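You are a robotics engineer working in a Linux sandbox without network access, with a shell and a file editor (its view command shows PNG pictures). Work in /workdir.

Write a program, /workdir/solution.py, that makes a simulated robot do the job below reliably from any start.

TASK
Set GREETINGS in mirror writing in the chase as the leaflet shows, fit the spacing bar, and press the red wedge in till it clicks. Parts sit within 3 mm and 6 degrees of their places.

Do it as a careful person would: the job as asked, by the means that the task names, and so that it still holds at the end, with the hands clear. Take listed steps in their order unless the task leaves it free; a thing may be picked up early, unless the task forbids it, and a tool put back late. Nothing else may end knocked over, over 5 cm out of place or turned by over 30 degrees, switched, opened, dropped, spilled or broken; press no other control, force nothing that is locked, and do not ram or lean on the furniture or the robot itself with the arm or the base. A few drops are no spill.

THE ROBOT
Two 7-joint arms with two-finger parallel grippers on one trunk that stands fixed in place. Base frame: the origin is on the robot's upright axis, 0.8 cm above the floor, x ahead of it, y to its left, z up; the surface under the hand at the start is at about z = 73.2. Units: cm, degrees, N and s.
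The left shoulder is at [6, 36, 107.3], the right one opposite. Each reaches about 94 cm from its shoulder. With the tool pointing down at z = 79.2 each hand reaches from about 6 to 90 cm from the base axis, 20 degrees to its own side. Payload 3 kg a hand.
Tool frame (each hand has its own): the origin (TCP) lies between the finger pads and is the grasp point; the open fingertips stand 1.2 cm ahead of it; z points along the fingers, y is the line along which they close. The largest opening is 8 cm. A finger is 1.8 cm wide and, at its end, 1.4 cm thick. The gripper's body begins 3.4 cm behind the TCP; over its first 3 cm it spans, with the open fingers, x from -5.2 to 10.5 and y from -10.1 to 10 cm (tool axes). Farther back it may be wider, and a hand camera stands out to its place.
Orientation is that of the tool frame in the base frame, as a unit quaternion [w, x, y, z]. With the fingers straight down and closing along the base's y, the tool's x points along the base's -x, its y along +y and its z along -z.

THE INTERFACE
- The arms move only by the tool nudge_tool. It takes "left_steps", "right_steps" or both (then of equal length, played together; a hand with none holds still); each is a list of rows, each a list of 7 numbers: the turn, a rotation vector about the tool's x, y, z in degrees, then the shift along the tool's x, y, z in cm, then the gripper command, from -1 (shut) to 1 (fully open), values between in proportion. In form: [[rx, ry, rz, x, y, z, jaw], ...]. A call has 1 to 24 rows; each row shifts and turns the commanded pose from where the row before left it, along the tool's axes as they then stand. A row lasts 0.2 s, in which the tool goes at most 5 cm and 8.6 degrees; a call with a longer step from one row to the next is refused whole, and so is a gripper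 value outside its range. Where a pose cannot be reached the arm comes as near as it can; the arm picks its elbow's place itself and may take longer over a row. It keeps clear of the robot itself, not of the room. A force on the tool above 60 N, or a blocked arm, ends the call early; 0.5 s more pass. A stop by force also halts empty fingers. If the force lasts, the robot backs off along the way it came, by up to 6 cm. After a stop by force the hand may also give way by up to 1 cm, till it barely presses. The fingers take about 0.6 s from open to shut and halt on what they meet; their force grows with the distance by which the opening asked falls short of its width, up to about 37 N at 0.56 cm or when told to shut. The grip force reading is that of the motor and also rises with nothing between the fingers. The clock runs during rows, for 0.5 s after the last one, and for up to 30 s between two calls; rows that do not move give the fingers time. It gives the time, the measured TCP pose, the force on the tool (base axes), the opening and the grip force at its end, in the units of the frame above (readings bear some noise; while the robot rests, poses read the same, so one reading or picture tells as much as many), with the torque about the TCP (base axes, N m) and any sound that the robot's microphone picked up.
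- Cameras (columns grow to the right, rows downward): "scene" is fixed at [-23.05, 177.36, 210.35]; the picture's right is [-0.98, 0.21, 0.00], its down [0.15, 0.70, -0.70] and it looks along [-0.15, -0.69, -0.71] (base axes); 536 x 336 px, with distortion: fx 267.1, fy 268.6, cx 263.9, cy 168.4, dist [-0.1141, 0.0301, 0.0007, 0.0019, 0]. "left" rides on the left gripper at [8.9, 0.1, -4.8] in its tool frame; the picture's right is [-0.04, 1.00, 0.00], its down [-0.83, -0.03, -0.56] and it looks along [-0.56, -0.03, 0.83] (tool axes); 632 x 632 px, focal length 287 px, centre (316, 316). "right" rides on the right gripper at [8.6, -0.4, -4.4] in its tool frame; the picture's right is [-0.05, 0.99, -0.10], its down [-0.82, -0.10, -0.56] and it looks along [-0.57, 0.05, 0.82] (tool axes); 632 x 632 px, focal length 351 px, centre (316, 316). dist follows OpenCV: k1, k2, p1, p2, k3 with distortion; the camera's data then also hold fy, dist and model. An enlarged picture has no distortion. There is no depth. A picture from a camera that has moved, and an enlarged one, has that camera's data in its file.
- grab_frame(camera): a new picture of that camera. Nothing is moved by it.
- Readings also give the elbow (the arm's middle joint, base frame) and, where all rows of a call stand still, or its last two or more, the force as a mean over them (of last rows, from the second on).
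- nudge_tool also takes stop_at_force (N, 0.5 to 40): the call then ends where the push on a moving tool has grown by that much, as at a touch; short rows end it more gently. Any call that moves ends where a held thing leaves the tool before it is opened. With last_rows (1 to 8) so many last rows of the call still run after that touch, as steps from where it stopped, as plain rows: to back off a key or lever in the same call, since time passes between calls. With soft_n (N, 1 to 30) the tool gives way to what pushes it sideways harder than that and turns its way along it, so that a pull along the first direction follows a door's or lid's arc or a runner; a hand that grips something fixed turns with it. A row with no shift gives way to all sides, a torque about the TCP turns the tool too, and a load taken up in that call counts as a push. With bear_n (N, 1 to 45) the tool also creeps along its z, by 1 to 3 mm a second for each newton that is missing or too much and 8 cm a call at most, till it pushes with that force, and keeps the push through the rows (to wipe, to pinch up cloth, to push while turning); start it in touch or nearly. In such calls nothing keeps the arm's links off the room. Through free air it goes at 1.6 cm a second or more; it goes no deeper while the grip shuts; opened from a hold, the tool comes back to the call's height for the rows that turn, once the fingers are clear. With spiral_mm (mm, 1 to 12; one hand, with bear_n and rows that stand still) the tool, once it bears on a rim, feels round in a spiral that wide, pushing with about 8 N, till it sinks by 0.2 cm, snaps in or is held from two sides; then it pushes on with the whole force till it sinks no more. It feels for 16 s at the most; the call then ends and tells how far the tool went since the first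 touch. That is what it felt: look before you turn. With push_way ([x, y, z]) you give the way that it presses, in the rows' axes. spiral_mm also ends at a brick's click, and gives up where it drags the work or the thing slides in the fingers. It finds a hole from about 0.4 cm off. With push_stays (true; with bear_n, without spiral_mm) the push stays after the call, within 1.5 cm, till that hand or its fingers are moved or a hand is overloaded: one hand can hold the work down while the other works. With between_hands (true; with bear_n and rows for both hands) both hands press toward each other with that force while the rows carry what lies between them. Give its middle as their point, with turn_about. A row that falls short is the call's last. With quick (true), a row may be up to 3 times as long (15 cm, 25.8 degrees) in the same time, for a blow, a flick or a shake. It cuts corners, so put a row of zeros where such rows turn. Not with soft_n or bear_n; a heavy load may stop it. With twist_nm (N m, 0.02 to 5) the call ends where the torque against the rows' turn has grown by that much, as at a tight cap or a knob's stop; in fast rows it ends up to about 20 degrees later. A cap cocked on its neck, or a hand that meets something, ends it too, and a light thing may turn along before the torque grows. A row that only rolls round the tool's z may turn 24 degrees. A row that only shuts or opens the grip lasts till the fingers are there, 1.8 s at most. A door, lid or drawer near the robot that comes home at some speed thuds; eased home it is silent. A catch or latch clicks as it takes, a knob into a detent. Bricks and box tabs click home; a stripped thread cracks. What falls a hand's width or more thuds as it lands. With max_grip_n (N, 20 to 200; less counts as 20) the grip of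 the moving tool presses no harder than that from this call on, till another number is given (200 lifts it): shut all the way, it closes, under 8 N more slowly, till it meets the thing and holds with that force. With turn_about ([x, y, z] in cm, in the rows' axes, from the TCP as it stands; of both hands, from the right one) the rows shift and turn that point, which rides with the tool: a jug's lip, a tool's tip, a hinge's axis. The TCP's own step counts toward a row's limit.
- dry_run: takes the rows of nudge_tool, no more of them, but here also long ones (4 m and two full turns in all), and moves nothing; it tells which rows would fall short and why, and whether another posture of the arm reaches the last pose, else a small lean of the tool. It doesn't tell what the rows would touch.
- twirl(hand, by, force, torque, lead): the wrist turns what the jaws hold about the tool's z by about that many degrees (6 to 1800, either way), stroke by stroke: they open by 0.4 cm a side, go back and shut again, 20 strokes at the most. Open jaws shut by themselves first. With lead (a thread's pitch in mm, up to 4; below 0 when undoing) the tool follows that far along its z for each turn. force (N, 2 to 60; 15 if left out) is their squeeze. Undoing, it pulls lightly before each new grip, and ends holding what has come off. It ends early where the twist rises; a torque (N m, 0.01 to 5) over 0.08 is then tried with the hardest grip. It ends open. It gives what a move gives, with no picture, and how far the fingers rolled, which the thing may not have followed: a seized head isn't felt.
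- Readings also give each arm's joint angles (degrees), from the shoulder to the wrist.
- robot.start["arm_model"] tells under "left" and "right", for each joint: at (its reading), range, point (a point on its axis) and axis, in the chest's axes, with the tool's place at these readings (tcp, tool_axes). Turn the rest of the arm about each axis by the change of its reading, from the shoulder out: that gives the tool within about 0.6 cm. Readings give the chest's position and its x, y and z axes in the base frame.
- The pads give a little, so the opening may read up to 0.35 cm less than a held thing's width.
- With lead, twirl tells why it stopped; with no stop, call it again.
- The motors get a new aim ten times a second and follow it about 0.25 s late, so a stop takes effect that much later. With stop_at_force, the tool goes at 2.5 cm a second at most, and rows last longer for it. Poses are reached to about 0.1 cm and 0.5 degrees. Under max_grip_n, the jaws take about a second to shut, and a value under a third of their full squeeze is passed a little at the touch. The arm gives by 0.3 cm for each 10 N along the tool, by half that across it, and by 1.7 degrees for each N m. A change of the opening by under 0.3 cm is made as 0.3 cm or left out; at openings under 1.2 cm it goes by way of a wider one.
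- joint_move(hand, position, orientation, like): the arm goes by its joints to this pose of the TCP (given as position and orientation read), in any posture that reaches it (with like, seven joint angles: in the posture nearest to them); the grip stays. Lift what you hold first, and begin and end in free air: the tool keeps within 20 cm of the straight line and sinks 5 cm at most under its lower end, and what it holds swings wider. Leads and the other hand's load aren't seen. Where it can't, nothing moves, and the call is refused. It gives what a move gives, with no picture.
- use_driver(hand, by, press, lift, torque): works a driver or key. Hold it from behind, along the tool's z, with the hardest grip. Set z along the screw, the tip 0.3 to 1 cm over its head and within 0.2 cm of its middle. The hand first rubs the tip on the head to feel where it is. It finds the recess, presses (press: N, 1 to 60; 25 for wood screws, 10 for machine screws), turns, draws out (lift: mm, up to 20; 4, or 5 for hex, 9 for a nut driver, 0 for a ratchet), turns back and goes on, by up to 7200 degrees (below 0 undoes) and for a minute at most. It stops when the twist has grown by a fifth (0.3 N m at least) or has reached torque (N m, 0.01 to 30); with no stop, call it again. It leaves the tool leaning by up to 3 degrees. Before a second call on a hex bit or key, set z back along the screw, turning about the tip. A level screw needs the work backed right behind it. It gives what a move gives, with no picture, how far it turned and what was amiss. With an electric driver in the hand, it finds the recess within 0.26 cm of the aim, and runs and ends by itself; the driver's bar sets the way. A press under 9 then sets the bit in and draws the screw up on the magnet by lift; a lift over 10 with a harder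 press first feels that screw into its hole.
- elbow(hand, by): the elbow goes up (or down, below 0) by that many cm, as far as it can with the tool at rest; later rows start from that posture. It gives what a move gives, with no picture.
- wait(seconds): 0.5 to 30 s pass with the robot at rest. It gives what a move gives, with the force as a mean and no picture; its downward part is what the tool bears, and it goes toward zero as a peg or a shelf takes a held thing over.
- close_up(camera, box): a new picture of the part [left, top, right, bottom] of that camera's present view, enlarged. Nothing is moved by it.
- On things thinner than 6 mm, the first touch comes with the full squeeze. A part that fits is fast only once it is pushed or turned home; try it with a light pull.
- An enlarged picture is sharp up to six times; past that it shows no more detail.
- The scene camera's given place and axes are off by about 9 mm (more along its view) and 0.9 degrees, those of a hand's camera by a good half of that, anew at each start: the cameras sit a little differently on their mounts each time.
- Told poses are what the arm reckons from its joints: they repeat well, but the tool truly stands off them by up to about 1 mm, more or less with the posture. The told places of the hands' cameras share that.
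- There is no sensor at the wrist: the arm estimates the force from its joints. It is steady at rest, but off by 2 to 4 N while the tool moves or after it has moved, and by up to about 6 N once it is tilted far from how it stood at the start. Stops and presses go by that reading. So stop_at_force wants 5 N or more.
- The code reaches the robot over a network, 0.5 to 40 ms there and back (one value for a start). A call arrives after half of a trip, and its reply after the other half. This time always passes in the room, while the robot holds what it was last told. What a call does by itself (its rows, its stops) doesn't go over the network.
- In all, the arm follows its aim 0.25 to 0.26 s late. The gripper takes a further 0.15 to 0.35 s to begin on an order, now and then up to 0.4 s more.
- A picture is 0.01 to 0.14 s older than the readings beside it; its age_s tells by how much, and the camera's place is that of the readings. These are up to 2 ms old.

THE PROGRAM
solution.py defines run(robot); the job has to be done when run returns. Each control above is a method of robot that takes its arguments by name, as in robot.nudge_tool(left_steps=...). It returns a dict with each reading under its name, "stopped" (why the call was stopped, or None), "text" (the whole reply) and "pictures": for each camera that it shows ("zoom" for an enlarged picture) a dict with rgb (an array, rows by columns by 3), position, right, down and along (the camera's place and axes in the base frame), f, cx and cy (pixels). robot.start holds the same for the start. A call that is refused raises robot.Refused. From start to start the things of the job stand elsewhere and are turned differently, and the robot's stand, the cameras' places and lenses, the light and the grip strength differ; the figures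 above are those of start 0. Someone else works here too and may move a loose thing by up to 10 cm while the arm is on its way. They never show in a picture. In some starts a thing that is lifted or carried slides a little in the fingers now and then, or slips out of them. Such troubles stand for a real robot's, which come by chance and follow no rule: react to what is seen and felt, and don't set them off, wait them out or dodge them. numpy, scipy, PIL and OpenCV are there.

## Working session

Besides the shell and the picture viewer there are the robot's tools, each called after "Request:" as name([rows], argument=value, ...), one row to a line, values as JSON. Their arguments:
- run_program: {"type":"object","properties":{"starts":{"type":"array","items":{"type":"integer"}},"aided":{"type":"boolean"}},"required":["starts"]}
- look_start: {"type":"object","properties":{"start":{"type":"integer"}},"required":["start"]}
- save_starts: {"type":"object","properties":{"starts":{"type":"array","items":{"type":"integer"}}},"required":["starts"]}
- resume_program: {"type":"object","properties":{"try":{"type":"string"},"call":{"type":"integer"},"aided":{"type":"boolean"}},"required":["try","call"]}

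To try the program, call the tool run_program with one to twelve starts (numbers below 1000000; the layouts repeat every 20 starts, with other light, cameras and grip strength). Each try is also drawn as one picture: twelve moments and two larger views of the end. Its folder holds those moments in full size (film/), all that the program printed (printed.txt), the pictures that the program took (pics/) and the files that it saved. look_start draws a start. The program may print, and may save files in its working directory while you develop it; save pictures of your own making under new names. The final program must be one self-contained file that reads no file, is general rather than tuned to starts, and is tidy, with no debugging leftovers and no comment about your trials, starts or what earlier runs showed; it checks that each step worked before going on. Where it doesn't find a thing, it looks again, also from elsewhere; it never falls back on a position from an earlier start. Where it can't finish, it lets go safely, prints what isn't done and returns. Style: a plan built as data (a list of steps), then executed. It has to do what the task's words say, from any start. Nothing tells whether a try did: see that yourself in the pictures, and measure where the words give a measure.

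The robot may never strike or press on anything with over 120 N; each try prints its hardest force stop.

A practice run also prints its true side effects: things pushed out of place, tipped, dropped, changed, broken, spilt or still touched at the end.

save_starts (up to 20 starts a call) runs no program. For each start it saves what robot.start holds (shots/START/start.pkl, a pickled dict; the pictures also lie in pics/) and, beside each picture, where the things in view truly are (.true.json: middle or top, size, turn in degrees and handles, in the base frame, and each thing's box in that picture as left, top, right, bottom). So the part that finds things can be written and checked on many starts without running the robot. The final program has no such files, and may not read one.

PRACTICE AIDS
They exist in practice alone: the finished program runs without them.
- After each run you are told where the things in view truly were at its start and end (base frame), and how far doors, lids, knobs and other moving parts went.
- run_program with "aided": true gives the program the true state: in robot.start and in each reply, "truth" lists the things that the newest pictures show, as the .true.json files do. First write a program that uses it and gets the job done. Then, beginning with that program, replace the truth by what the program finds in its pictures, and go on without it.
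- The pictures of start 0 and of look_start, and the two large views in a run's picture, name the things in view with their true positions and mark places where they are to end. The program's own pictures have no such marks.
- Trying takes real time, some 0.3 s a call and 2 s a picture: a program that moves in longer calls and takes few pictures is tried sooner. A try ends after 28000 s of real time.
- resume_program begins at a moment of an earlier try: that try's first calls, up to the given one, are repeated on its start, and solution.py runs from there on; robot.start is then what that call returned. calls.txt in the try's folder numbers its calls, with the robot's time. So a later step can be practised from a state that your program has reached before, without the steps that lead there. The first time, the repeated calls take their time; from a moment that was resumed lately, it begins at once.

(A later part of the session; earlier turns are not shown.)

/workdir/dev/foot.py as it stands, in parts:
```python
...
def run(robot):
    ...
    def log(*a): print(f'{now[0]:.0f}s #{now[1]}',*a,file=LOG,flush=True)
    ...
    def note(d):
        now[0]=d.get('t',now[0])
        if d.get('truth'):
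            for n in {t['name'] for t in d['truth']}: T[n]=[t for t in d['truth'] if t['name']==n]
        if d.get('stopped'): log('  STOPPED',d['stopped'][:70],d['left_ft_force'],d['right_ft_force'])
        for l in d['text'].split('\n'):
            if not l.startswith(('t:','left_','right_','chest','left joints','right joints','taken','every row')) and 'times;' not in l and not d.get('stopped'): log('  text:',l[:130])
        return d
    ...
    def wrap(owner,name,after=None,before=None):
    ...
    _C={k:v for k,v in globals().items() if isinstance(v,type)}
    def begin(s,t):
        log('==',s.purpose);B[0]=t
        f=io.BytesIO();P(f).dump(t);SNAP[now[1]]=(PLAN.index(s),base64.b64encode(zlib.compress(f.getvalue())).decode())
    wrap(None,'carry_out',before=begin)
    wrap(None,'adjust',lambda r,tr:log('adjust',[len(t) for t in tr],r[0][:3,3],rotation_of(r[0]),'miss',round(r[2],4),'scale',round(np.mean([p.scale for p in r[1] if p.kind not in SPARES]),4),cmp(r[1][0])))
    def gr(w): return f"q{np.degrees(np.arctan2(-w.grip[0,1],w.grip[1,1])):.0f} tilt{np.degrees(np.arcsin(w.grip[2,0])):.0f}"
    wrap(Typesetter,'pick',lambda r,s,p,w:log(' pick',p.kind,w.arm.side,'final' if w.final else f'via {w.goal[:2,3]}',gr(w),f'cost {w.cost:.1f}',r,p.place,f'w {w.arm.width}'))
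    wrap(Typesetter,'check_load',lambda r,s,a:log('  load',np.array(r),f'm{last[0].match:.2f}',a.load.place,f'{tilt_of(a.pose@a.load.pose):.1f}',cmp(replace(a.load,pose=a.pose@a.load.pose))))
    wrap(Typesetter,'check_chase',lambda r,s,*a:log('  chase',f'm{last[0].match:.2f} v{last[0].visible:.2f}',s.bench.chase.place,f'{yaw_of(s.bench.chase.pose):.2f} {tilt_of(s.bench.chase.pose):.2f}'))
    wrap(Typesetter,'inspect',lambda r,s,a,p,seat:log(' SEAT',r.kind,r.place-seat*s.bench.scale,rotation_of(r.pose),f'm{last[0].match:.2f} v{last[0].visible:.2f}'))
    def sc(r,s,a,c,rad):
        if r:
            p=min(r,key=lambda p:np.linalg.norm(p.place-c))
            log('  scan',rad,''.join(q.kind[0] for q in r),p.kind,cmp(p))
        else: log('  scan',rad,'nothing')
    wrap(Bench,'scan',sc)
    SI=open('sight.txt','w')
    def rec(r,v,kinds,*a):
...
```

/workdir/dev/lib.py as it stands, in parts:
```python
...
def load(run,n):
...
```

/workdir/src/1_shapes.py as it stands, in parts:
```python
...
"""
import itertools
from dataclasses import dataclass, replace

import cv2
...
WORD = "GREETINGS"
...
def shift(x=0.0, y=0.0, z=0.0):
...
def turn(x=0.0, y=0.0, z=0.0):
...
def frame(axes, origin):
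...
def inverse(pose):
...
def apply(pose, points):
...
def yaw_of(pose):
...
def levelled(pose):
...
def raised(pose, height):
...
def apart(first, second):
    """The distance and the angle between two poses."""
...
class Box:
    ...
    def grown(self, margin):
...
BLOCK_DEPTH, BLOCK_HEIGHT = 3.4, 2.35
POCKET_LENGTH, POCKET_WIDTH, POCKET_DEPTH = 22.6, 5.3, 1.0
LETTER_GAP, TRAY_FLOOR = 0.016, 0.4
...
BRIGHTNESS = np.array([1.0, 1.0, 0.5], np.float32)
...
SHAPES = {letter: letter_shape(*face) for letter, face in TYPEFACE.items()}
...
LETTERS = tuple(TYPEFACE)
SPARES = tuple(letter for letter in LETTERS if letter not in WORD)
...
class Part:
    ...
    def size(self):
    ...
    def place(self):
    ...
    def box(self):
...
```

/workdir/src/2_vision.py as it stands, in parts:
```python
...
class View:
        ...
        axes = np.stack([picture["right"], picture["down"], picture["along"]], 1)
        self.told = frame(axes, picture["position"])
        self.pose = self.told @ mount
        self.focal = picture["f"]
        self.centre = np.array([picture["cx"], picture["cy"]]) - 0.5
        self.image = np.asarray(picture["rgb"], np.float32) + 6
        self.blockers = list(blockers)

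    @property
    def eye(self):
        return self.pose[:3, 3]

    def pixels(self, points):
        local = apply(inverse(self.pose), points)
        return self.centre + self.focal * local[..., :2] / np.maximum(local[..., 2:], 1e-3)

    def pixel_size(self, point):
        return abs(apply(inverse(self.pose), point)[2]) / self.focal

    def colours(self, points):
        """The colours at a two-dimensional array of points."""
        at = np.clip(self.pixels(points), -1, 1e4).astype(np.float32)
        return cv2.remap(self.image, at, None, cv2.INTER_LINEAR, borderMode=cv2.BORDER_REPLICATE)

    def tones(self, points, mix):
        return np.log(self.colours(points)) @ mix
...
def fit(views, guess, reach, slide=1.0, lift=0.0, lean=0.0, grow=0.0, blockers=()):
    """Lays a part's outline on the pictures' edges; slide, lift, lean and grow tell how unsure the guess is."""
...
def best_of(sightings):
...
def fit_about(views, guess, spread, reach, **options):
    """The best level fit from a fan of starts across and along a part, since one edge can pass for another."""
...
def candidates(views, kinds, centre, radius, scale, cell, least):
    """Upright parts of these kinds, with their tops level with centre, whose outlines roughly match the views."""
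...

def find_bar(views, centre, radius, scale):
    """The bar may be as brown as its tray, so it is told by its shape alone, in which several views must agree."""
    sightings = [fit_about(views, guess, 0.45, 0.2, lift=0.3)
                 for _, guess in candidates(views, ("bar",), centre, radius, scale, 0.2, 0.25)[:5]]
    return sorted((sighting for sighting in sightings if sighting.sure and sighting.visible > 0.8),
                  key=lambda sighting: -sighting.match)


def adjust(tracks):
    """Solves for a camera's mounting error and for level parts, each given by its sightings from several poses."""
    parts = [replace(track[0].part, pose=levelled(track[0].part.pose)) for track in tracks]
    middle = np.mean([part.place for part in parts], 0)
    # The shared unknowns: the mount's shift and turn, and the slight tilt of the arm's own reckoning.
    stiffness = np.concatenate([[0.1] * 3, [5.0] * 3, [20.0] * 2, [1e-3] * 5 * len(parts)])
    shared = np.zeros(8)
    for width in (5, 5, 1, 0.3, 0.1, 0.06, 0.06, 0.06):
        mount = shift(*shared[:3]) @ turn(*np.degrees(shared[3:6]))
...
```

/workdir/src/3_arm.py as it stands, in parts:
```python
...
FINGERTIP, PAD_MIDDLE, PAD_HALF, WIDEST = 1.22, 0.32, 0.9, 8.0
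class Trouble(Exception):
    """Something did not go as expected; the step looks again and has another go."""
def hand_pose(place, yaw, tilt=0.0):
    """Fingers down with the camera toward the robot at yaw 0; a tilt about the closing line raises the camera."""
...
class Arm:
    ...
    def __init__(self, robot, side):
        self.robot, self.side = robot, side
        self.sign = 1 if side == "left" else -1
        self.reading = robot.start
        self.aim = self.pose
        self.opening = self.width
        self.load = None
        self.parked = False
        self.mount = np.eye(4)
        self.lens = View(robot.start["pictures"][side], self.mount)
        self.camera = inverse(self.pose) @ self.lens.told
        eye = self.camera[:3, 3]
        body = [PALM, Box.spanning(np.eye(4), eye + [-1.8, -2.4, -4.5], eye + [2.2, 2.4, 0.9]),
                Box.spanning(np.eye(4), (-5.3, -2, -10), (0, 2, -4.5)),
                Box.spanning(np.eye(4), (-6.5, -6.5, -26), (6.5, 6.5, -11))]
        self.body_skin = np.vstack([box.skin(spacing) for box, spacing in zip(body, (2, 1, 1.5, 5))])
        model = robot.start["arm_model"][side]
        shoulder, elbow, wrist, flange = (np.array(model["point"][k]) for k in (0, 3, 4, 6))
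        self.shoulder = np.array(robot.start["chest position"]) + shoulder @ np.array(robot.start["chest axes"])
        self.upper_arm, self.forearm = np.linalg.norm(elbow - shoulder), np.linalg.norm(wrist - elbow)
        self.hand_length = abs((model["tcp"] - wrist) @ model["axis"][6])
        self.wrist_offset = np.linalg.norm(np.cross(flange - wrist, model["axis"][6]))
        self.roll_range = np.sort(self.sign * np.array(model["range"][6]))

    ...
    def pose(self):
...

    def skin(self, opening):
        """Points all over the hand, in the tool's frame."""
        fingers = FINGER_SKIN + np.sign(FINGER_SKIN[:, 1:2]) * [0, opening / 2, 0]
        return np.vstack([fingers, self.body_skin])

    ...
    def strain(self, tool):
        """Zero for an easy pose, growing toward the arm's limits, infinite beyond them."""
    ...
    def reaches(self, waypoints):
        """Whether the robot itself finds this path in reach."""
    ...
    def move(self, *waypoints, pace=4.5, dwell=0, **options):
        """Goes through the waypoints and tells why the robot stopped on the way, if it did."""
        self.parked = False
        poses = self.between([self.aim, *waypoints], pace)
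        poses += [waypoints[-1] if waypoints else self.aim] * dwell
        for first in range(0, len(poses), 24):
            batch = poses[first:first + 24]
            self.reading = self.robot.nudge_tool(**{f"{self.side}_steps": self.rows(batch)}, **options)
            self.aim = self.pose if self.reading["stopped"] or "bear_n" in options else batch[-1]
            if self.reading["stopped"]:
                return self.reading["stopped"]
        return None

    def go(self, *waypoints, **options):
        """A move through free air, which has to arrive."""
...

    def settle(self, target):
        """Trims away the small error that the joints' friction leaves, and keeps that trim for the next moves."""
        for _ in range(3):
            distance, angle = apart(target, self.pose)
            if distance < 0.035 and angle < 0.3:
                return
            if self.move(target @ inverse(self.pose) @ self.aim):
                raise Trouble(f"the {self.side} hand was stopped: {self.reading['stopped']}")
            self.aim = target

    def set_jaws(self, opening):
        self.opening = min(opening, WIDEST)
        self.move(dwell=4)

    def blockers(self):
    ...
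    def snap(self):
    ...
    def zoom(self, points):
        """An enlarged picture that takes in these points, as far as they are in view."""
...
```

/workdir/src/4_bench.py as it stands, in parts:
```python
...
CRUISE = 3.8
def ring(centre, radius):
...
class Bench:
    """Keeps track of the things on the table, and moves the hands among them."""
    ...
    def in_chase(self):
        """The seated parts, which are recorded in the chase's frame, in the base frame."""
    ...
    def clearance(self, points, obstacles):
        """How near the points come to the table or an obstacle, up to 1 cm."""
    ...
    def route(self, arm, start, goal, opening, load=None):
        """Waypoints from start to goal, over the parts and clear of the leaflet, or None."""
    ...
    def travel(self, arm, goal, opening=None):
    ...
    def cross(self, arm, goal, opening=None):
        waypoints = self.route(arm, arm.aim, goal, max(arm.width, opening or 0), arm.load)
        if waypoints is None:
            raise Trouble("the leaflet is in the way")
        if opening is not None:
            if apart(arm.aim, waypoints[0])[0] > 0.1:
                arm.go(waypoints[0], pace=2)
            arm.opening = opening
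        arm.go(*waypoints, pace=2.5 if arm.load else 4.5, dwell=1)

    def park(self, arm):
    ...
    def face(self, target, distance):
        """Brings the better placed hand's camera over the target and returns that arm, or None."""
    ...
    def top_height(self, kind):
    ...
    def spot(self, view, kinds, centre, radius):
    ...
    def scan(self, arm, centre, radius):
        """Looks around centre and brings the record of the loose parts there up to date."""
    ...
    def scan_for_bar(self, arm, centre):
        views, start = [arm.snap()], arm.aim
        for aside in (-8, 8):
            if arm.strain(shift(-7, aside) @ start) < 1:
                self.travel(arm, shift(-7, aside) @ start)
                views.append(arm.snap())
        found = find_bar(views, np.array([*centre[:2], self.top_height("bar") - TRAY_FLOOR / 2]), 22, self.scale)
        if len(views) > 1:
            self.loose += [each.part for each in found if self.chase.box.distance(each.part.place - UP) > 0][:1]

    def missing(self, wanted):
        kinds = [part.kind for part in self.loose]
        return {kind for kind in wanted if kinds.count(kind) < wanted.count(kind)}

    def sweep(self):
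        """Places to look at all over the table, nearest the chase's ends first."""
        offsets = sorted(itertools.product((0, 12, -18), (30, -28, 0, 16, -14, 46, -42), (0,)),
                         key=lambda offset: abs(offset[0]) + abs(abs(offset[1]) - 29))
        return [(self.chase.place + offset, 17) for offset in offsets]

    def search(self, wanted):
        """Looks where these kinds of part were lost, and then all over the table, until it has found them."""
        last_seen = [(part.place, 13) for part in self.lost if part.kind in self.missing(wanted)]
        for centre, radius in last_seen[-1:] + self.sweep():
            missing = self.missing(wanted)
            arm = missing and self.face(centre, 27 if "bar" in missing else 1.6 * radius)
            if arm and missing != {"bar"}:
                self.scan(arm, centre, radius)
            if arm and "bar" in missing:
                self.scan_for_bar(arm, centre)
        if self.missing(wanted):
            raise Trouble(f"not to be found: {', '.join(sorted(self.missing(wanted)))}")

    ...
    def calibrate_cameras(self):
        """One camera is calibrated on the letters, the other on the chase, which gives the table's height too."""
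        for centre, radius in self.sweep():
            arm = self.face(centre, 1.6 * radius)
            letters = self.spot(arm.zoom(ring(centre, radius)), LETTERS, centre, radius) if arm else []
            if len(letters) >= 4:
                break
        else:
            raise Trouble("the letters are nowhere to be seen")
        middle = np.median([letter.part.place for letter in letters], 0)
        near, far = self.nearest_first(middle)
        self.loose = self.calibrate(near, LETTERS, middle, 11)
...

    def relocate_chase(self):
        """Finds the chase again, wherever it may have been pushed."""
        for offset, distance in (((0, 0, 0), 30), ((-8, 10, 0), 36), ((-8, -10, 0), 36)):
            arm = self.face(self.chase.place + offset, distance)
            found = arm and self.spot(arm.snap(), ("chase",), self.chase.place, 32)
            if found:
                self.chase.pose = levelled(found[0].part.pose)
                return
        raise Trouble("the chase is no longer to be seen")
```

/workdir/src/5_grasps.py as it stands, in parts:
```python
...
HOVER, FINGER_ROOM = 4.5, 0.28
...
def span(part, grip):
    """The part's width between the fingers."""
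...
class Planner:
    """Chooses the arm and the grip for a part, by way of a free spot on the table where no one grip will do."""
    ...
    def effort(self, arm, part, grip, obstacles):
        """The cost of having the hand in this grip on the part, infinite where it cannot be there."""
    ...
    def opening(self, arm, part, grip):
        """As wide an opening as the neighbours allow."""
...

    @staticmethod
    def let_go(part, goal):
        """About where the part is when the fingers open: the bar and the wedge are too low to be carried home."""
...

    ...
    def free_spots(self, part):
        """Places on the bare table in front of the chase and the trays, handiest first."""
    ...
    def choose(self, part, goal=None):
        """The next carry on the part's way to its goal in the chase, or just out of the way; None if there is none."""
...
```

View /workdir/out/a.png

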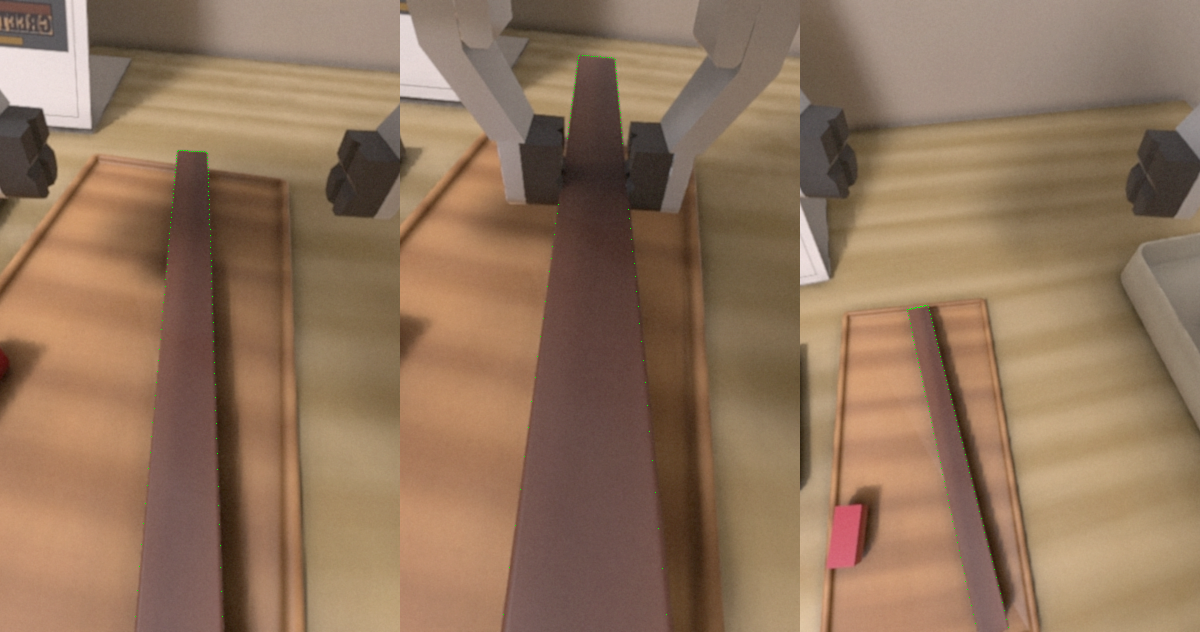

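```bash
cd /workdir && python3 - <<'E'
s=open('src/2_vision.py').read()
a=s.index('    @property\n    def weakest_side'); b=s.index('    @property\n    def sure')
s=s[:a]+s[b:]
a=s.index('def find_bar'); b=s.index('def adjust(')
s=s[:a]+'''def find_bar(views, centre, radius, scale):
    """The bar may be as brown as its tray, so it is told by its outline in several views and by its plain top."""
    top = np.stack(np.meshgrid(np.linspace(-10, 10, 60), np.linspace(-0.65, 0.65, 14), 0), -1)[:, :, 0] * scale
    best, bar = 0.7, None
    for _, guess in candidates(views, ("bar",), centre, radius, scale, 0.2, 0.35)[:5]:
        sighting = fit_about(views, guess, 0.45, 0.2, lift=0.3)
        streaks = max(np.ptp(view.tones(apply(sighting.part.pose, top), BRIGHTNESS).mean(1)) for view in views)
        if sighting.visible > 0.8 and sighting.match - 0.15 * streaks > best:
            best, bar = sighting.match - 0.15 * streaks, sighting.part
    return bar


'''+s[b:]
open('src/2_vision.py','w').write(s)

s=open('src/3_arm.py').read()
s=s.replace('''        self.opening = self.width
''','''        self.trim = np.eye(4)
        self.opening = self.width
        self.heard_click = False
''')
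s=s.replace('''            self.aim = self.pose if self.reading["stopped"] or "bear_n" in options else batch[-1]
            if self.reading["stopped"]:
                return self.reading["stopped"]
        return None
''','''            self.aim = batch[-1]
            self.heard_click |= bool(re.search(r"heard:.*(click|snap)", self.reading["text"]))
            if self.reading["stopped"]:
                self.aim, self.trim = self.pose, np.eye(4)
                if "left the tool" in self.reading["stopped"] and self.load:
                    raise Trouble(f"the {self.load.kind} slipped out of the fingers")
                return self.reading["stopped"]
        return None
''')
a=s.index('    def settle'); b=s.index('    def set_jaws')
s=s[:a]+'''    def settle(self, target):
        """Trims away the small error that the joints' friction leaves, and keeps that trim for the next short moves."""
        for _ in range(2):
            distance, angle = apart(target, self.pose)
            if distance < 0.04 and angle < 0.3:
                return
            if self.move(target @ inverse(self.pose) @ self.aim):
                raise Trouble(f"the {self.side} hand was stopped: {self.reading['stopped']}")
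            self.aim, self.trim = target, inverse(target) @ self.aim @ self.trim

    def drop_trim(self):
        self.aim, self.trim = self.aim @ self.trim, np.eye(4)

'''+s[b:]
s=s.replace('''    def skin(self, opening):''','''    @property
    def held(self):
        """The load, which is recorded in the tool's frame, in the base frame."""
        return replace(self.load, pose=self.pose @ self.load.pose)

    def holding(self, pose):
        """The tool's pose that puts the load at this pose."""
        return pose @ inverse(self.load.pose)

    def skin(self, opening):''')
open('src/3_arm.py','w').write(s)
s=open('src/1_shapes.py').read()
s=s.replace("import itertools\n","import itertools\nimport re\n")
open('src/1_shapes.py','w').write(s)

s=open('src/4_bench.py').read()
s=s.replace('''        waypoints = self.route(arm, arm.aim, goal''','''        arm.drop_trim()
        waypoints = self.route(arm, arm.aim, goal''')
a=s.index('        found = find_bar'); b=s.index('    def missing')
s=s[:a]+'''        bar = find_bar(views, np.array([*centre[:2], self.top_height("bar") - TRAY_FLOOR / 2]), 22, self.scale)
        if bar and len(views) > 1:
            self.loose.append(bar)

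'''+s[b:]
a=s.index('        last_seen = [(part.place'); b=s.index('        if self.missing(wanted):')
s=s[:a]+'''        likely = [(part.place, 13) for part in self.lost if part.kind in self.missing(wanted)][-1:]
        letters = [part.place for part in self.loose if part.kind in LETTERS]
        if letters and self.missing(wanted) & set(LETTERS):
            likely.append((np.median(letters, 0), 17))
        for centre, radius in likely + self.sweep():
            missing = self.missing(wanted)
            arm = missing and self.face(centre, 27 if "bar" in missing else 1.6 * radius)
            if arm and missing != {"bar"}:
                self.scan(arm, centre, radius)
            if arm and "bar" in missing and sum(np.linalg.norm(part.place - centre) < 14 for part in self.loose) < 5:
                self.scan_for_bar(arm, centre)
'''+s[b:]
s=s.replace("(30, -28, 0, 16, -14, 46, -42)","(-28, 30, 0, 16, -14, 46, -42)")
s=s.replace('''        for centre, radius in self.sweep():
            arm = self.face(centre, 1.6 * radius)
            letters =''','''        for centre, radius in self.sweep():
            arm = self.face(centre, 1.6 * radius)
            letters =''')
a=s.index('    def relocate_chase')
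s=s[:a]+'''    def relocate_chase(self):
        """Finds the chase again, wherever it may have been pushed."""
        for offset, distance in (((0, 0, 0), 30), ((-8, 10, 0), 36), ((-8, -10, 0), 36)):
            arm = self.face(self.chase.place + offset, distance)
            found = arm and self.spot(arm.snap(), ("chase",), self.chase.place, 32)
            if found:
                self.chase.pose = levelled(found[0].part.pose)
                return
        raise Trouble("the chase is no longer to be seen")


'''
open('src/4_bench.py','w').write(s)

s=open('src/5_grasps.py').read()
s=s.replace('''    @staticmethod
    def carry(''','''    def resting_place(self, arm):
        """The handiest free spot for what the arm holds, as it holds it."""
        part, grip = arm.held, inverse(arm.load.pose)
        poses = [shift(*spot) @ turn(z=yaw) for spot in self.free_spots(part) for yaw in range(0, 360, 15)]
        costs = [self.carry(arm, grip, pose, part.pose) + apart(pose, part.pose)[0] / 20 for pose in poses]
        if min(costs, default=np.inf) == np.inf:
            raise Trouble(f"there is no free spot for the {part.kind}")
        return poses[np.argmin(costs)]

    def presser(self, wedge):
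        """The arm and the pose in which its shut fingertips lie on the wedge, clear of the letter beside it."""
        obstacles = self.bench.obstacles()
        options = [(arm, wedge.pose @ hand_pose((-0.35, 0, 0), quarter, tilt) @ shift(z=-FINGERTIP), abs(tilt))
                   for arm in self.bench.arms for quarter in (0, 180) for tilt in (0, -5, 5, -10, 10, -16, 16)]
        costs = [max(arm.strain(tool), arm.strain(raised(tool, HOVER))) + tilt / 4 + arm.parked / 2
                 if self.bench.clearance(apply(raised(tool, 1), arm.skin(0)), obstacles) > 0 else np.inf
                 for arm, tool, tilt in options]
        if min(costs) == np.inf:
            raise Trouble("neither arm gets at the wedge")
        return options[np.argmin(costs)][:2]

    @staticmethod
    def carry(''')
open('src/5_grasps.py','w').write(s)
E
cat > src/6_skills.py <<'E'
# ---------------------------------------------------------------- the work

BAR, WEDGE = len(WORD), len(WORD) + 1
KINDS = (*WORD, "bar", "wedge")


def seat_of(slot):
    """Where a part's top belongs in the chase's frame, at nominal size: letters from the right along the front."""
    width, depth, height = SHAPES[KINDS[slot]].size
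    front, top = -POCKET_WIDTH / 2, height - POCKET_DEPTH
    if slot == BAR:
        return np.array([0, (front + BLOCK_DEPTH + POCKET_WIDTH / 2) / 2, top])
    if slot == WEDGE:
        return np.array([(width - POCKET_LENGTH) / 2 + 0.06, front + BLOCK_DEPTH / 2 + 0.02, top])
    taken = sum(SHAPES[letter].size[0] + LETTER_GAP for letter in WORD[:slot + 1])
    return np.array([POCKET_LENGTH / 2 - taken + width / 2, front + depth / 2, top])


class Typesetter:
    """The steps of the job. Each one checks its own result and raises Trouble where that is not right."""

    def __init__(self, robot):
        self.bench = Bench(robot)
        self.planner = Planner(self.bench)
        self.borrowed = []

    def seat_pose(self, slot):
        return self.bench.chase.pose @ shift(*seat_of(slot) * self.bench.scale)

    # -- looking

    def survey(self):
        self.bench.survey()

    def calibrate(self):
        self.bench.calibrate_cameras()

    def take_stock(self):
        self.bench.search(KINDS)
        self.bench.on_trays = [part.box for part in self.bench.loose]

    def check_chase(self, arm, others=()):
        """Measures the chase from where the hand is."""
        bench, view = self.bench, arm.snap()
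        boxes = [part.box.grown(0.15) for part in (*bench.in_chase(), *others)]
        sighting = best_of(fit([view], bench.chase, reach, lift=0.3, lean=0.2, blockers=boxes) for reach in (0.3, 1.5))
        if sighting.match < 0.7 or sighting.visible < 0.15:
            raise Trouble("the chase is not where it was")
        bench.chase.pose = levelled(sighting.part.pose)

    def check_load(self, arm):
        """Measures how the part sits in the fingers, since it may have slid."""
        held = arm.held
        if not self.still_held(arm):
            raise Trouble(f"the {held.kind} is no longer in the fingers")
        view = arm.zoom(held.box.grown(0.6).skin(1))
        boxes = [part.box.grown(0.1) for part in self.bench.in_chase()]
        slides = sorted(itertools.product((0, -0.4, 0.4), (0, 0.3, 0.6), (0, -8, 8, -16, 16, -28, 28)),
                        key=lambda slide: np.linalg.norm(np.divide(slide, (1, 1.5, 20))))
        sightings = []
        for along, down, swing in slides:
            slid = arm.pose @ shift(along, 0, down + 1) @ turn(y=swing) @ shift(z=-1) @ arm.load.pose
            sightings.append(fit([view], replace(held, pose=slid), 0.2, slide=0.5, lift=0.5, lean=10, blockers=boxes))
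            if sightings[-1].match > 0.88:
                break
        if not best_of(sightings).sure:
            raise Trouble(f"cannot make out the {held.kind} in the fingers")
        arm.load = replace(held, pose=inverse(arm.pose) @ best_of(sightings).part.pose)

    @staticmethod
    def still_held(arm):
        return abs(arm.width - span(arm.load, inverse(arm.load.pose))) < 0.6

    def check_seat(self, view, slot, tolerance):
        """Records the slot as filled if the view shows its part standing level within the tolerance of its seat."""
        bench = self.bench
        bench.seated.pop(slot, None)
        ideal = Part(KINDS[slot], self.seat_pose(slot), bench.scale, close=True)
        boxes = [other.box.grown(-0.1) for other in (bench.chase, *bench.in_chase())]
        sighting = fit_about([view], ideal, 0.3, 0.1, blockers=boxes)
        distance, angle = apart(ideal.pose, sighting.part.pose)
        if sighting.match > 0.7 and distance < tolerance and angle < 6:
            bench.seated[slot] = replace(sighting.part, pose=inverse(bench.chase.pose) @ sighting.part.pose)
        else:
            bench.lost.append(ideal)

    def inspect(self, arm, slot, tolerance=0.45):
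        """Checks from where the hand is that a part has ended up in its seat."""
        part = Part(KINDS[slot], self.seat_pose(slot), self.bench.scale)
        self.bench.seated[slot] = replace(part, pose=inverse(self.bench.chase.pose) @ part.pose)
        self.check_chase(arm)
        self.check_seat(arm.zoom(part.box.grown(1.5).skin(2)), slot, tolerance)
        if slot not in self.bench.seated:
            raise Trouble(f"the {part.kind} does not sit in its place")

    def review(self, tolerance):
        """Looks at the chase from above and strikes from the record whatever is not in its seat."""
        bench = self.bench
        arm = bench.face(bench.chase.place, 22)
        if not arm:
            raise Trouble("neither camera gets over the chase")
        self.check_chase(arm)
        view = arm.zoom(ring(bench.chase.place, 12))
        for slot in list(bench.seated):
            self.check_seat(view, slot, tolerance)

    # -- carrying

    def pick(self, part, way):
        """Looks at the part from close by and lifts it; False if it has moved and the grip must be chosen anew."""
        bench, arm, grip = self.bench, way.arm, way.grip
        expected = part.pose
        bench.travel(arm, raised(part.pose @ grip, HOVER), WIDEST if part.kind == "bar" else span(part, grip) + 2)
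        if part not in bench.scan(arm, part.place, 13 if part.kind == "bar" else 7):
            return False
        distance, angle = apart(expected, part.pose)
        if distance > 1 or angle > 8 or self.planner.effort(arm, part, grip, bench.obstacles(but=[part])) == np.inf:
            return False
        tool = part.pose @ grip
        arm.opening = self.planner.opening(arm, part, grip)
        arm.go(raised(tool, 1.8), pace=1.5, dwell=1)
        arm.settle(raised(tool, 1.8))
        if arm.move(tool, pace=0.5, stop_at_force=7) or arm.pose[2, 3] > tool[2, 3] + 0.2:
            raise Trouble(f"the fingers met something beside the {part.kind}")
        arm.set_jaws(0)
        if abs(arm.width - span(part, grip) + 0.1) > 0.35:
            arm.set_jaws(max(arm.width, span(part, grip)) + 2 * FINGER_ROOM)
            raise Trouble(f"the fingers did not shut on the {part.kind}")
        bench.loose.remove(part)
        held = inverse(arm.pose) @ part.pose
        arm.load = replace(part, pose=shift(y=-held[1, 3]) @ held, close=True)
        arm.go(raised(tool, 1.0), pace=0.6)
        return True

    @staticmethod
    def release(arm):
        part = replace(arm.load, pose=levelled(arm.held.pose), close=False)
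        arm.load = None
        arm.set_jaws(arm.width + 0.9)
        arm.go(raised(arm.aim, HOVER), pace=1.5, dwell=1)
        return part

    def set_down(self, arm, goal):
        """Stands the held part on the table or a tray, by touch."""
        self.bench.travel(arm, arm.holding(raised(goal, CRUISE)))
        self.check_load(arm)
        arm.go(arm.holding(raised(goal, CRUISE)))
        arm.move(arm.holding(raised(goal, 0.6)), pace=0.5, stop_at_force=7)
        arm.move(arm.holding(raised(goal, -0.4)), pace=0.2, stop_at_force=5)
        if arm.held.place[2] > goal[2, 3] + 1.2:
            arm.go(arm.holding(raised(goal, CRUISE + 2)))
            self.bench.scan(arm, goal[:3, 3], 7)
            raise Trouble(f"something lies where the {arm.load.kind} was to stand")
        self.bench.loose.append(self.release(arm))

    def fetch(self, slot):
        """Gets the slot's part into a grip that can seat it, and returns the arm that holds it."""
        bench, planner, kind = self.bench, self.planner, KINDS[slot]
        for _ in range(10):
            bench.search([kind])
            choices = [part for part in bench.loose if part.kind == kind]
            options = [(way, part) for part in choices if (way := planner.choose(part, self.seat_pose(slot)))]
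            if not options:
                blockers = filter(None, map(planner.blocker, choices))
                options = [(way, part) for part in blockers if (way := planner.choose(part))]
            if not options:
                raise Trouble(f"neither hand can get a grip on the {kind}")
            way, part = min(options, key=lambda option: (not option[0].final, option[0].cost))
            if not self.pick(part, way):
                continue
            if way.final:
                way.arm.load.pose = way.arm.load.pose @ inverse(way.goal) @ self.seat_pose(slot)
                return way.arm
            if part.kind in SPARES:
                self.borrowed.append((part.kind, replace(way, goal=part.pose)))
            self.set_down(way.arm, way.goal)
        raise Trouble(f"the {kind} could not be fetched")

    def lower_in(self, slot, offset, descent):
        """Fetches the slot's part, measures it and the chase at an offset over the seat, and lowers it under guard
        along the tool poses that descent gives. Returns the arm."""
        arm = self.fetch(slot)
        self.bench.travel(arm, arm.holding(self.seat_pose(slot) @ shift(*offset, CRUISE - 0.6)))
        for _ in range(2):
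            self.check_chase(arm, [arm.held])
            self.check_load(arm)
            path = descent(arm, self.seat_pose(slot))
            if arm.strain(path[-1]) == np.inf and not arm.reaches(path):
                raise Trouble(f"the {KINDS[slot]} has turned too far in the fingers")
            above = arm.holding(self.seat_pose(slot) @ shift(*offset, 2.8))
            arm.go(above, pace=1, dwell=1)
            arm.settle(above)
            if not arm.move(*path, pace=0.35, stop_at_force=8):
                return arm
            arm.go(raised(arm.aim, 1), raised(above, 0.5), pace=1, dwell=1)
        raise Trouble(f"the {KINDS[slot]} meets something on its way into the chase")

    def lowest(self, arm, pose, over):
        """The tool's pose with its load at this pose, but at the height where the fingertips just clear another slot."""
        tool = arm.holding(pose)
        return raised(tool, 0.12 - apply(inverse(self.seat_pose(over)) @ tool, arm.skin(arm.width))[:, 2].min())

    # -- setting

    def set_letter(self, slot):
        """The letter goes down where there is room, and is slid up to the front wall and its neighbour."""
        def descent(arm, seat):
            return [arm.holding(seat @ shift(-0.8, 0.4, 0.22))]

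        arm = self.lower_in(slot, (-0.8, 0.4), descent)
        front, snug, home = (arm.holding(self.seat_pose(slot) @ shift(*offset))
                             for offset in ((-0.3, -0.03, 0.2), (0.08, -0.03, 0.15), (0, -0.02, -0.03)))
        arm.move(front, snug, pace=0.2, dwell=1, stop_at_force=8)
        arm.move(home, pace=0.2, stop_at_force=8)
        self.release(arm)
        self.inspect(arm, slot)

    def fit_bar(self, slot):
        """The bar's near end is dipped into the chase behind the letters and slid up to the wall; then it drops in."""
        def dipped(arm, seat, along, back):
            way = np.sign(arm.load.pose[0, 0])
            return self.lowest(arm, seat @ shift(way * along, back) @ turn(y=5 * way), 0)

        def descent(arm, seat):
            behind, against = dipped(arm, seat, -1, 0.3), dipped(arm, seat, -1, -0.03)
            return [raised(behind, 1.1), raised(against, 0.8), against]

        arm = self.lower_in(slot, (0, 0.4), descent)
        arm.move(dipped(arm, self.seat_pose(slot), 0.7, -0.03), pace=0.12, stop_at_force=5)
        self.release(arm)
        self.inspect(arm, slot)

    def insert_wedge(self, slot):
        def descent(arm, seat):
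            return [arm.holding(seat @ shift(-0.25, -0.1, 1.5)), arm.holding(seat @ shift(z=1.2)),
                    self.lowest(arm, seat, BAR)]

        arm = self.lower_in(slot, (-0.3, -0.1), descent)
        for each in self.bench.arms:
            each.heard_click = False
        self.release(arm)
        self.inspect(arm, slot, 0.8)

    def press_wedge(self):
        """Presses with shut fingers, a few newtons more each time, until the click is heard."""
        bench = self.bench
        wedge = Part("wedge", self.seat_pose(WEDGE), bench.scale)
        arm, tool = self.planner.presser(wedge)
        bench.travel(arm, raised(tool, HOVER), 0)
        self.check_chase(arm)
        tool = self.seat_pose(WEDGE) @ inverse(wedge.pose) @ tool
        arm.go(raised(tool, 1.5), pace=1.5, dwell=1)
        arm.settle(raised(tool, 1.5))
        unloaded = arm.force
        arm.move(raised(tool, -0.3), pace=0.25, stop_at_force=6)
        for _ in range(22):
            clicked = any(each.heard_click for each in bench.arms)
            if arm.move(raised(arm.aim, -0.2), dwell=1) or clicked or (arm.force - unloaded)[2] > HARDEST_PRESS:
                break
        arm.go(raised(tool, HOVER), pace=1, dwell=1)
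        if not any(each.heard_click for each in bench.arms):
            raise Trouble("the wedge did not click")

    def return_spares(self):
        """Puts back any spare letter that had to be moved to get at another."""
        while self.borrowed:
            kind, way = self.borrowed[-1]
            self.bench.search([kind])
            if not self.pick(next(part for part in self.bench.loose if part.kind == kind), way):
                raise Trouble(f"the spare {kind} is not where it was left")
            self.set_down(way.arm, way.goal)
            self.borrowed.pop()

    def proofread(self):
        self.review(0.3)
        astray = [kind for slot, kind in enumerate(KINDS) if slot not in self.bench.seated]
        if astray:
            raise Trouble(f"out of place: {', '.join(astray)}")

    def clear_hands(self):
        for arm in self.bench.arms:
            self.bench.park(arm)

    # -- after a setback

    def free_hands(self):
        """Lifts the hands off the work, and stands what they still hold on the table."""
        for arm in self.bench.arms:
            if arm.load and not self.still_held(arm):
                self.bench.lost.append(self.release(arm))
            if not arm.parked:
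                arm.go(raised(arm.aim, max(0, self.bench.table + 8 - arm.aim[2, 3])), pace=1.5, dwell=1)
            if arm.load:
                self.set_down(arm, self.planner.resting_place(arm))

    def recover(self):
        self.free_hands()
        if self.bench.on_trays:
            self.bench.relocate_chase()
            self.review(0.45)

    def give_up(self):
        """Lowers anything still held until it rests on something, lets go, and takes the hands clear."""
        for arm in self.bench.arms:
            if arm.load:
                arm.move(raised(arm.aim, self.bench.table + 1.5 - arm.aim[2, 3]), pace=0.4, stop_at_force=5)
                self.release(arm)
        self.clear_hands()


E
sed -i 's/^KINDS = (\*WORD, "bar", "wedge")/&\nHARDEST_PRESS = 50.0/' src/6_skills.py
cat > src/7_plan.py <<'E'
# ---------------------------------------------------------------- the plan

@dataclass(frozen=True)
class Step:
    purpose: str
    action: object
    slot: int = None
    tries: int = 3


PLAN = [
    Step("find the chase and the leaflet", Typesetter.survey),
    Step("calibrate the hand cameras", Typesetter.calibrate),
    Step("find all the parts", Typesetter.take_stock),
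    *(Step(f"set letter {slot + 1}, {letter}", Typesetter.set_letter, slot, 8) for slot, letter in enumerate(WORD)),
    Step("fit the spacing bar", Typesetter.fit_bar, BAR, 8),
    Step("put the red wedge in its gap", Typesetter.insert_wedge, WEDGE, 8),
    Step("press the wedge in till it clicks", Typesetter.press_wedge),
    Step("put back any spare letter that was moved", Typesetter.return_spares),
    Step("check that every part sits in its place", Typesetter.proofread),
    Step("take the hands clear", Typesetter.clear_hands),
]


def carry_out(step, typesetter):
    if step.slot is None:
        step.action(typesetter)
    elif step.slot not in typesetter.bench.seated:
        step.action(typesetter, step.slot)


def execute(plan, typesetter, setback):
    """Works through the plan, going back to the first empty slot after a setback. Returns the steps left undone."""
    failures = dict.fromkeys(plan, 0)
    number, upset = 0, False
    while number < len(plan) and failures[plan[number]] < plan[number].tries:
        try:
            if upset:
                typesetter.recover()
                empty = [index for index, step in enumerate(plan) if step.slot not in (None, *typesetter.bench.seated)]
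                number, upset = min([number, *empty]), False
            carry_out(plan[number], typesetter)
            number += 1
        except setback as trouble:
            print(f"While trying to {plan[number].purpose}: {trouble}.")
            failures[plan[number]] += 1
            upset = True
    return plan[number:]


def run(robot):
    typesetter, setback = Typesetter(robot), (Trouble, robot.Refused)
    undone = execute(PLAN, typesetter, setback)
    if not undone:
        print("Done: the type is set, the bar is in and the wedge has clicked.")
        return
    for measure in (typesetter.free_hands, typesetter.give_up):
        try:
            measure()
        except setback as trouble:
            print(f"While letting go: {trouble}.")
    print("Not done: " + "; ".join(step.purpose for step in undone) + ".")
E
python3 - <<'E'
s=open('/workdir/dev/foot.py').read()
s=s.replace("log('  load',np.array(r),","log('  load',")
a=s.index("    wrap(Typesetter,'inspect'"); b=s.index("    def sc(")
s=s[:a]+"""    def seat(r,s,v,slot,tol):
        d=inverse(s.seat_pose(slot))@FA[0].part.pose
        log(' SEAT',KINDS[slot],tol,d[:2,3],f'{yaw_of(d):.1f} m{FA[0].match:.2f} v{FA[0].visible:.2f}','' if slot in s.bench.seated else 'OFF')
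    wrap(Typesetter,'check_seat',seat)
    FA=[None];wrap(None,'fit_about',lambda r,*a,**k:FA.__setitem__(0,r))
"""+s[b:]
s=s.replace("log('  text:',l[:130])","log('  text:',l[:130],*([d['left_ft_force'],d['right_ft_force']] if 'heard' in l else []))")
open('/workdir/dev/foot.py','w').write(s)
E
cat > dev/rep.py <<'E'
import sys,glob,re,pickle,numpy as np
W=dict(g=2.7,r=2.5,e=2.1,t=2.3,i=1.2,n=2.9,s=2.2)
for d in sorted(glob.glob(f'/workdir/runs/{int(sys.argv[1]):03d}_*'),key=lambda d:int(d.split('start')[1])):
    L=open(d+'/log.txt').read().split('\n')
    print('--',d.split('/')[-1],L[-2][:22],open(d+'/printed.txt').read().strip().split('\n')[-1][:30])
    f=lambda k:[float(re.search(r' m(\d\.\d+)',l)[1]) for l in L if k in l]
    fin=[l for l in L if 'SEAT' in l and ' 0.3 [' in l]
    off=[np.hypot(*map(float,re.search(r'\[(.*?)\]',l)[1].split())) for l in fin]
    print('   min match: load',min(f('  load'),default=0),'chase',min(f('  chase'),default=0),'seat',min(f('SEAT'),default=0),'| final off',round(max(off,default=0),2),'| picks',sum(' pick ' in l for l in L),'false',sum(' pick ' in l and 'False' in l for l in L))
    n=0
    for l in L:
        if 'TROUBLE' in l or 'heard' in l or 'OFF' in l or 'fall short' in l:
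            n+=1
            if n<7: print('   ',l[:130])
E
sh dev/mk.sh dev/foot.py
```

```text
(no output)
```

Request:
run_program(starts=[0,11,21,23], aided=true)

```text
start 0: the program ran to its end; ended at 512 s after 360 calls; force stops 0; side effects: none; picture: runs/016_start0/film.png
truly, at the start (base frame, cm): type chase middle [67.6, -14.5, 74.1], turned -91.0 degrees; letter g block middle [72.4, 20.9, 74.8], turned 16.0 degrees; letter r block middle [66.1, 11.3, 74.8], turned 167.0 degrees; letter e block middle [70.4, 10.6, 74.8], turned -125.0 degrees; letter e block middle [67.9, 27.9, 74.8], turned 16.0 degrees; letter t block middle [67.2, 15.9, 74.8], turned 69.0 degrees; letter i block middle [78.9, 8.0, 74.8], turned 20.0 degrees; letter n block middle [75.3, 24.8, 74.8], turned 144.0 degrees; letter g block middle [80.5, 20.8, 74.8], turned 114.0 degrees; letter s block middle [72.5, 15.0, 74.8], turned -13.0 degrees; spacing bar middle [68.1, -43.7, 74.6], turned -12.0 degrees; red wedge middle [68.5, -38.1, 74.6], turned 109.0 degrees; letter o block middle [66.8, 22.6, 74.9], turned -102.0 degrees; type tray middle [73.1, 18.6, 73.6], turned -102.0 degrees; letter a block middle [79.5, 14.6, 74.8], turned 81.0 degrees; furniture tray middle [68.7, -41.6, 73.6], turned -115.0 degrees
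truly, at the end (base frame, cm): type chase middle [67.6, -14.5, 74.1], turned -91.0 degrees; letter g block middle [66.5, -24.0, 75.1], turned -91.0 degrees; letter r block middle [66.6, -21.5, 75.1], turned -91.0 degrees; letter e block middle [66.6, -19.3, 75.1], turned -91.0 degrees; letter e block middle [66.7, -17.3, 75.1], turned -91.0 degrees; letter t block middle [66.7, -15.2, 75.1], turned -91.0 degrees; letter i block middle [66.7, -13.5, 75.1], turned -91.0 degrees; letter n block middle [66.8, -11.6, 75.1], turned -91.0 degrees; letter g block middle [66.8, -8.9, 75.1], turned -91.0 degrees; letter s block middle [66.9, -6.5, 75.1], turned -91.0 degrees; spacing bar middle [69.2, -14.6, 74.9], turned -91.0 degrees; red wedge middle [67.0, -4.5, 75.0], turned 89.0 degrees; furniture tray middle [68.7, -41.6, 73.6], turned -115.0 degrees; letter o block middle [66.8, 22.6, 74.9], turned -102.0 degrees; red t-shirt middle [64.3, -76.2, 77.2], its own corners (two of the hem, then the upper outer ends) [[63.3, -72.8, 73.8], [61.7, -75.0, 73.8], [65.3, -83.9, 73.8], [58.7, -65.7, 73.8]], the middle of its top edge [67.9, -71.4, 73.8], 20% lying open; shirt basket middle [63.9, -76.2, 75.9], turned -96.0 degrees
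Done: the type is set, the bar is in and the wedge has clicked.

start 11: the program ran to its end; ended at 521 s after 401 calls; force stops 0; side effects: none; picture: runs/016_start11/film.png
truly, at the start (base frame, cm): type chase middle [63.6, -5.5, 75.5], turned -75.0 degrees; letter g block middle [56.3, 22.5, 76.1], turned 153.0 degrees; letter r block middle [64.1, 27.5, 76.1], turned 99.0 degrees; letter e block middle [64.5, 17.7, 76.1], turned 36.0 degrees; letter e block middle [55.0, 35.7, 76.1], turned 162.0 degrees; letter t block middle [70.8, 31.1, 76.1], turned 105.0 degrees; letter i block middle [71.0, 20.8, 76.1], turned 100.0 degrees; letter n block middle [58.1, 17.1, 76.1], turned -9.0 degrees; letter g block middle [60.2, 38.4, 76.1], turned 73.0 degrees; letter s block middle [61.7, 32.1, 76.1], turned 130.0 degrees; spacing bar middle [71.2, -33.7, 76.0], turned -142.0 degrees; red wedge middle [64.4, -31.2, 76.0], turned 133.0 degrees; letter o block middle [55.4, 30.3, 76.1], turned -81.0 degrees; type tray middle [63.3, 28.3, 75.0], turned -81.0 degrees; letter l block middle [69.1, 38.7, 76.2], turned -83.0 degrees; letter a block middle [71.1, 26.4, 76.2], turned 102.0 degrees
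truly, at the end (base frame, cm): type chase middle [63.6, -5.5, 75.5], turned -75.0 degrees; letter g block middle [65.4, -15.3, 76.6], turned -75.0 degrees; letter r block middle [64.7, -12.8, 76.6], turned -75.0 degrees; letter e block middle [64.1, -10.6, 76.6], turned -75.0 degrees; letter e block middle [63.5, -8.5, 76.6], turned -75.0 degrees; letter t block middle [62.9, -6.4, 76.6], turned -75.0 degrees; letter i block middle [62.5, -4.7, 76.6], turned 105.0 degrees; letter n block middle [61.9, -2.7, 76.6], turned -75.0 degrees; letter g block middle [61.2, 0.0, 76.6], turned -75.0 degrees; letter s block middle [60.5, 2.4, 76.6], turned -75.0 degrees; spacing bar middle [65.3, -5.0, 76.4], turned -74.0 degrees; red wedge middle [60.0, 4.4, 76.5], turned 105.0 degrees; letter l block middle [69.1, 38.7, 76.2], turned -83.0 degrees; type tray middle [63.3, 28.3, 75.0], turned -81.0 degrees; furniture tray middle [70.0, -32.3, 75.0], turned -62.0 degrees; letter a block middle [71.1, 26.4, 76.2], turned 102.0 degrees
While trying to check that every part sits in its place: out of place: T.
While trying to set letter 5, T: neither arm gets at that place in the chase.
While trying to set letter 5, T: neither arm gets at that place in the chase.
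While trying to set letter 5, T: neither arm gets at that place in the chase.
While trying to set letter 5, T: neither arm gets at that place in the chase.
While trying to set letter 4, E: neither arm gets at that place in the chase.
While trying to set letter 4, E: neither arm gets at that place in the chase.
While trying to set letter 4, E: neither arm gets at that place in the chase.
While trying to set letter 4, E: neither arm gets at that place in the chase.
While trying to set letter 4, E: neither arm gets at that place in the chase.
While trying to set letter 4, E: neither arm gets at that place in the chase.
While trying to set letter 4, E: neither arm gets at that place in the chase.
While trying to set letter 4, E: neither arm gets at that place in the chase.
Not done: set letter 4, E; set letter 5, T; set letter 6, I; set letter 7, N; set letter 8, G; set letter 9, S; fit the spacing bar; put the red wedge in its gap; press the wedge in till it clicks; put back any spare letter that was moved; check that every part sits in its place; take the hands clear.

start 21: the program ran to its end; ended at 607 s after 419 calls; force stops 0; side effects: none; picture: runs/016_start21/film.png
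truly, at the start (base frame, cm): type chase middle [73.9, -14.0, 74.3], turned -79.0 degrees; letter g block middle [70.0, 29.6, 75.0], turned 177.0 degrees; letter r block middle [74.4, 9.9, 75.0], turned -173.0 degrees; letter e block middle [70.5, 22.5, 75.0], turned -61.0 degrees; letter e block middle [75.7, 16.4, 75.0], turned -71.0 degrees; letter t block middle [62.7, 27.6, 75.0], turned -128.0 degrees; letter i block middle [71.0, -38.2, 74.9], turned 143.0 degrees; letter n block middle [81.5, 25.2, 75.0], turned -20.0 degrees; letter g block middle [67.8, 10.2, 75.0], turned 73.0 degrees; letter s block middle [66.7, 15.7, 75.0], turned -43.0 degrees; spacing bar middle [76.1, -43.2, 74.7], turned -175.0 degrees; red wedge middle [81.4, 12.0, 74.8], turned 167.0 degrees; letter o block middle [66.0, 21.1, 75.0], turned -73.0 degrees; type tray middle [73.8, 20.3, 73.9], turned -73.0 degrees; furniture tray middle [75.1, -41.6, 73.8], turned -80.0 degrees; letter a block middle [81.7, 19.5, 75.0], turned 110.0 degrees
truly, at the end (base frame, cm): type chase middle [73.9, -14.0, 74.3], turned -80.0 degrees; letter g block middle [72.1, -8.7, 75.3], turned -80.0 degrees; letter r block middle [74.3, -20.9, 75.3], turned -80.0 degrees; letter e block middle [73.6, -16.9, 75.3], turned -80.0 degrees; letter e block middle [73.9, -18.8, 75.3], turned -80.0 degrees; letter t block middle [73.2, -14.8, 75.3], turned -80.0 degrees; letter i block middle [72.9, -13.3, 75.3], turned 100.0 degrees; letter n block middle [72.5, -11.4, 75.3], turned -80.0 degrees; letter g block middle [74.7, -23.3, 75.3], turned -80.0 degrees; letter s block middle [71.7, -6.5, 75.3], turned -80.0 degrees; spacing bar middle [75.5, -13.7, 75.1], turned -80.0 degrees; red wedge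 middle [71.3, -4.6, 75.2], turned 101.0 degrees; letter o block middle [66.0, 21.1, 75.0], turned -73.0 degrees; furniture tray middle [75.1, -41.6, 73.8], turned -80.0 degrees; type tray middle [73.8, 20.3, 73.9], turned -73.0 degrees
While trying to set letter 4, E: the E slipped out of the fingers.
Done: the type is set, the bar is in and the wedge has clicked.

start 23: the program ran to its end; ended at 613 s after 424 calls; force stops 0; side effects: none; picture: runs/016_start23/film.png
truly, at the start (base frame, cm): type chase middle [75.0, -29.3, 74.9], turned -127.0 degrees; letter g block middle [85.0, 5.9, 75.6], turned -112.0 degrees; letter r block middle [79.9, 6.7, 75.6], turned 85.0 degrees; letter e block middle [73.1, -2.3, 75.6], turned -179.0 degrees; letter e block middle [75.6, 15.5, 75.6], turned -168.0 degrees; letter t block middle [72.0, 6.2, 75.6], turned -53.0 degrees; letter i block middle [80.4, -4.6, 75.6], turned 22.0 degrees; letter n block middle [67.5, 3.0, 75.6], turned 82.0 degrees; letter g block middle [83.2, 13.0, 75.6], turned -42.0 degrees; letter s block middle [75.7, 2.4, 75.6], turned -25.0 degrees; spacing bar middle [69.5, -57.9, 75.4], turned 1.0 degrees; red wedge middle [64.8, -53.1, 75.5], turned 11.0 degrees; furniture tray middle [69.1, -55.1, 74.4], turned -82.0 degrees
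truly, at the end (base frame, cm): type chase middle [75.0, -29.3, 74.9], turned -127.0 degrees; letter g block middle [77.8, -24.0, 76.0], turned -127.0 degrees; letter r block middle [69.9, -34.7, 76.0], turned -127.0 degrees; letter e block middle [71.2, -32.8, 76.0], turned -127.0 degrees; letter e block middle [72.5, -31.1, 76.0], turned -127.0 degrees; letter t block middle [73.8, -29.4, 76.0], turned -127.0 degrees; letter i block middle [74.9, -28.0, 76.0], turned -127.0 degrees; letter n block middle [76.1, -26.3, 76.0], turned -127.0 degrees; letter g block middle [68.3, -36.8, 76.0], turned -127.0 degrees; letter s block middle [79.3, -22.1, 76.0], turned -127.0 degrees; spacing bar middle [76.4, -30.3, 75.8], turned 53.0 degrees; red wedge middle [80.6, -20.4, 75.9], turned 53.0 degrees; furniture tray middle [69.1, -55.1, 74.4], turned -82.0 degrees
Done: the type is set, the bar is in and the wedge has clicked.
```

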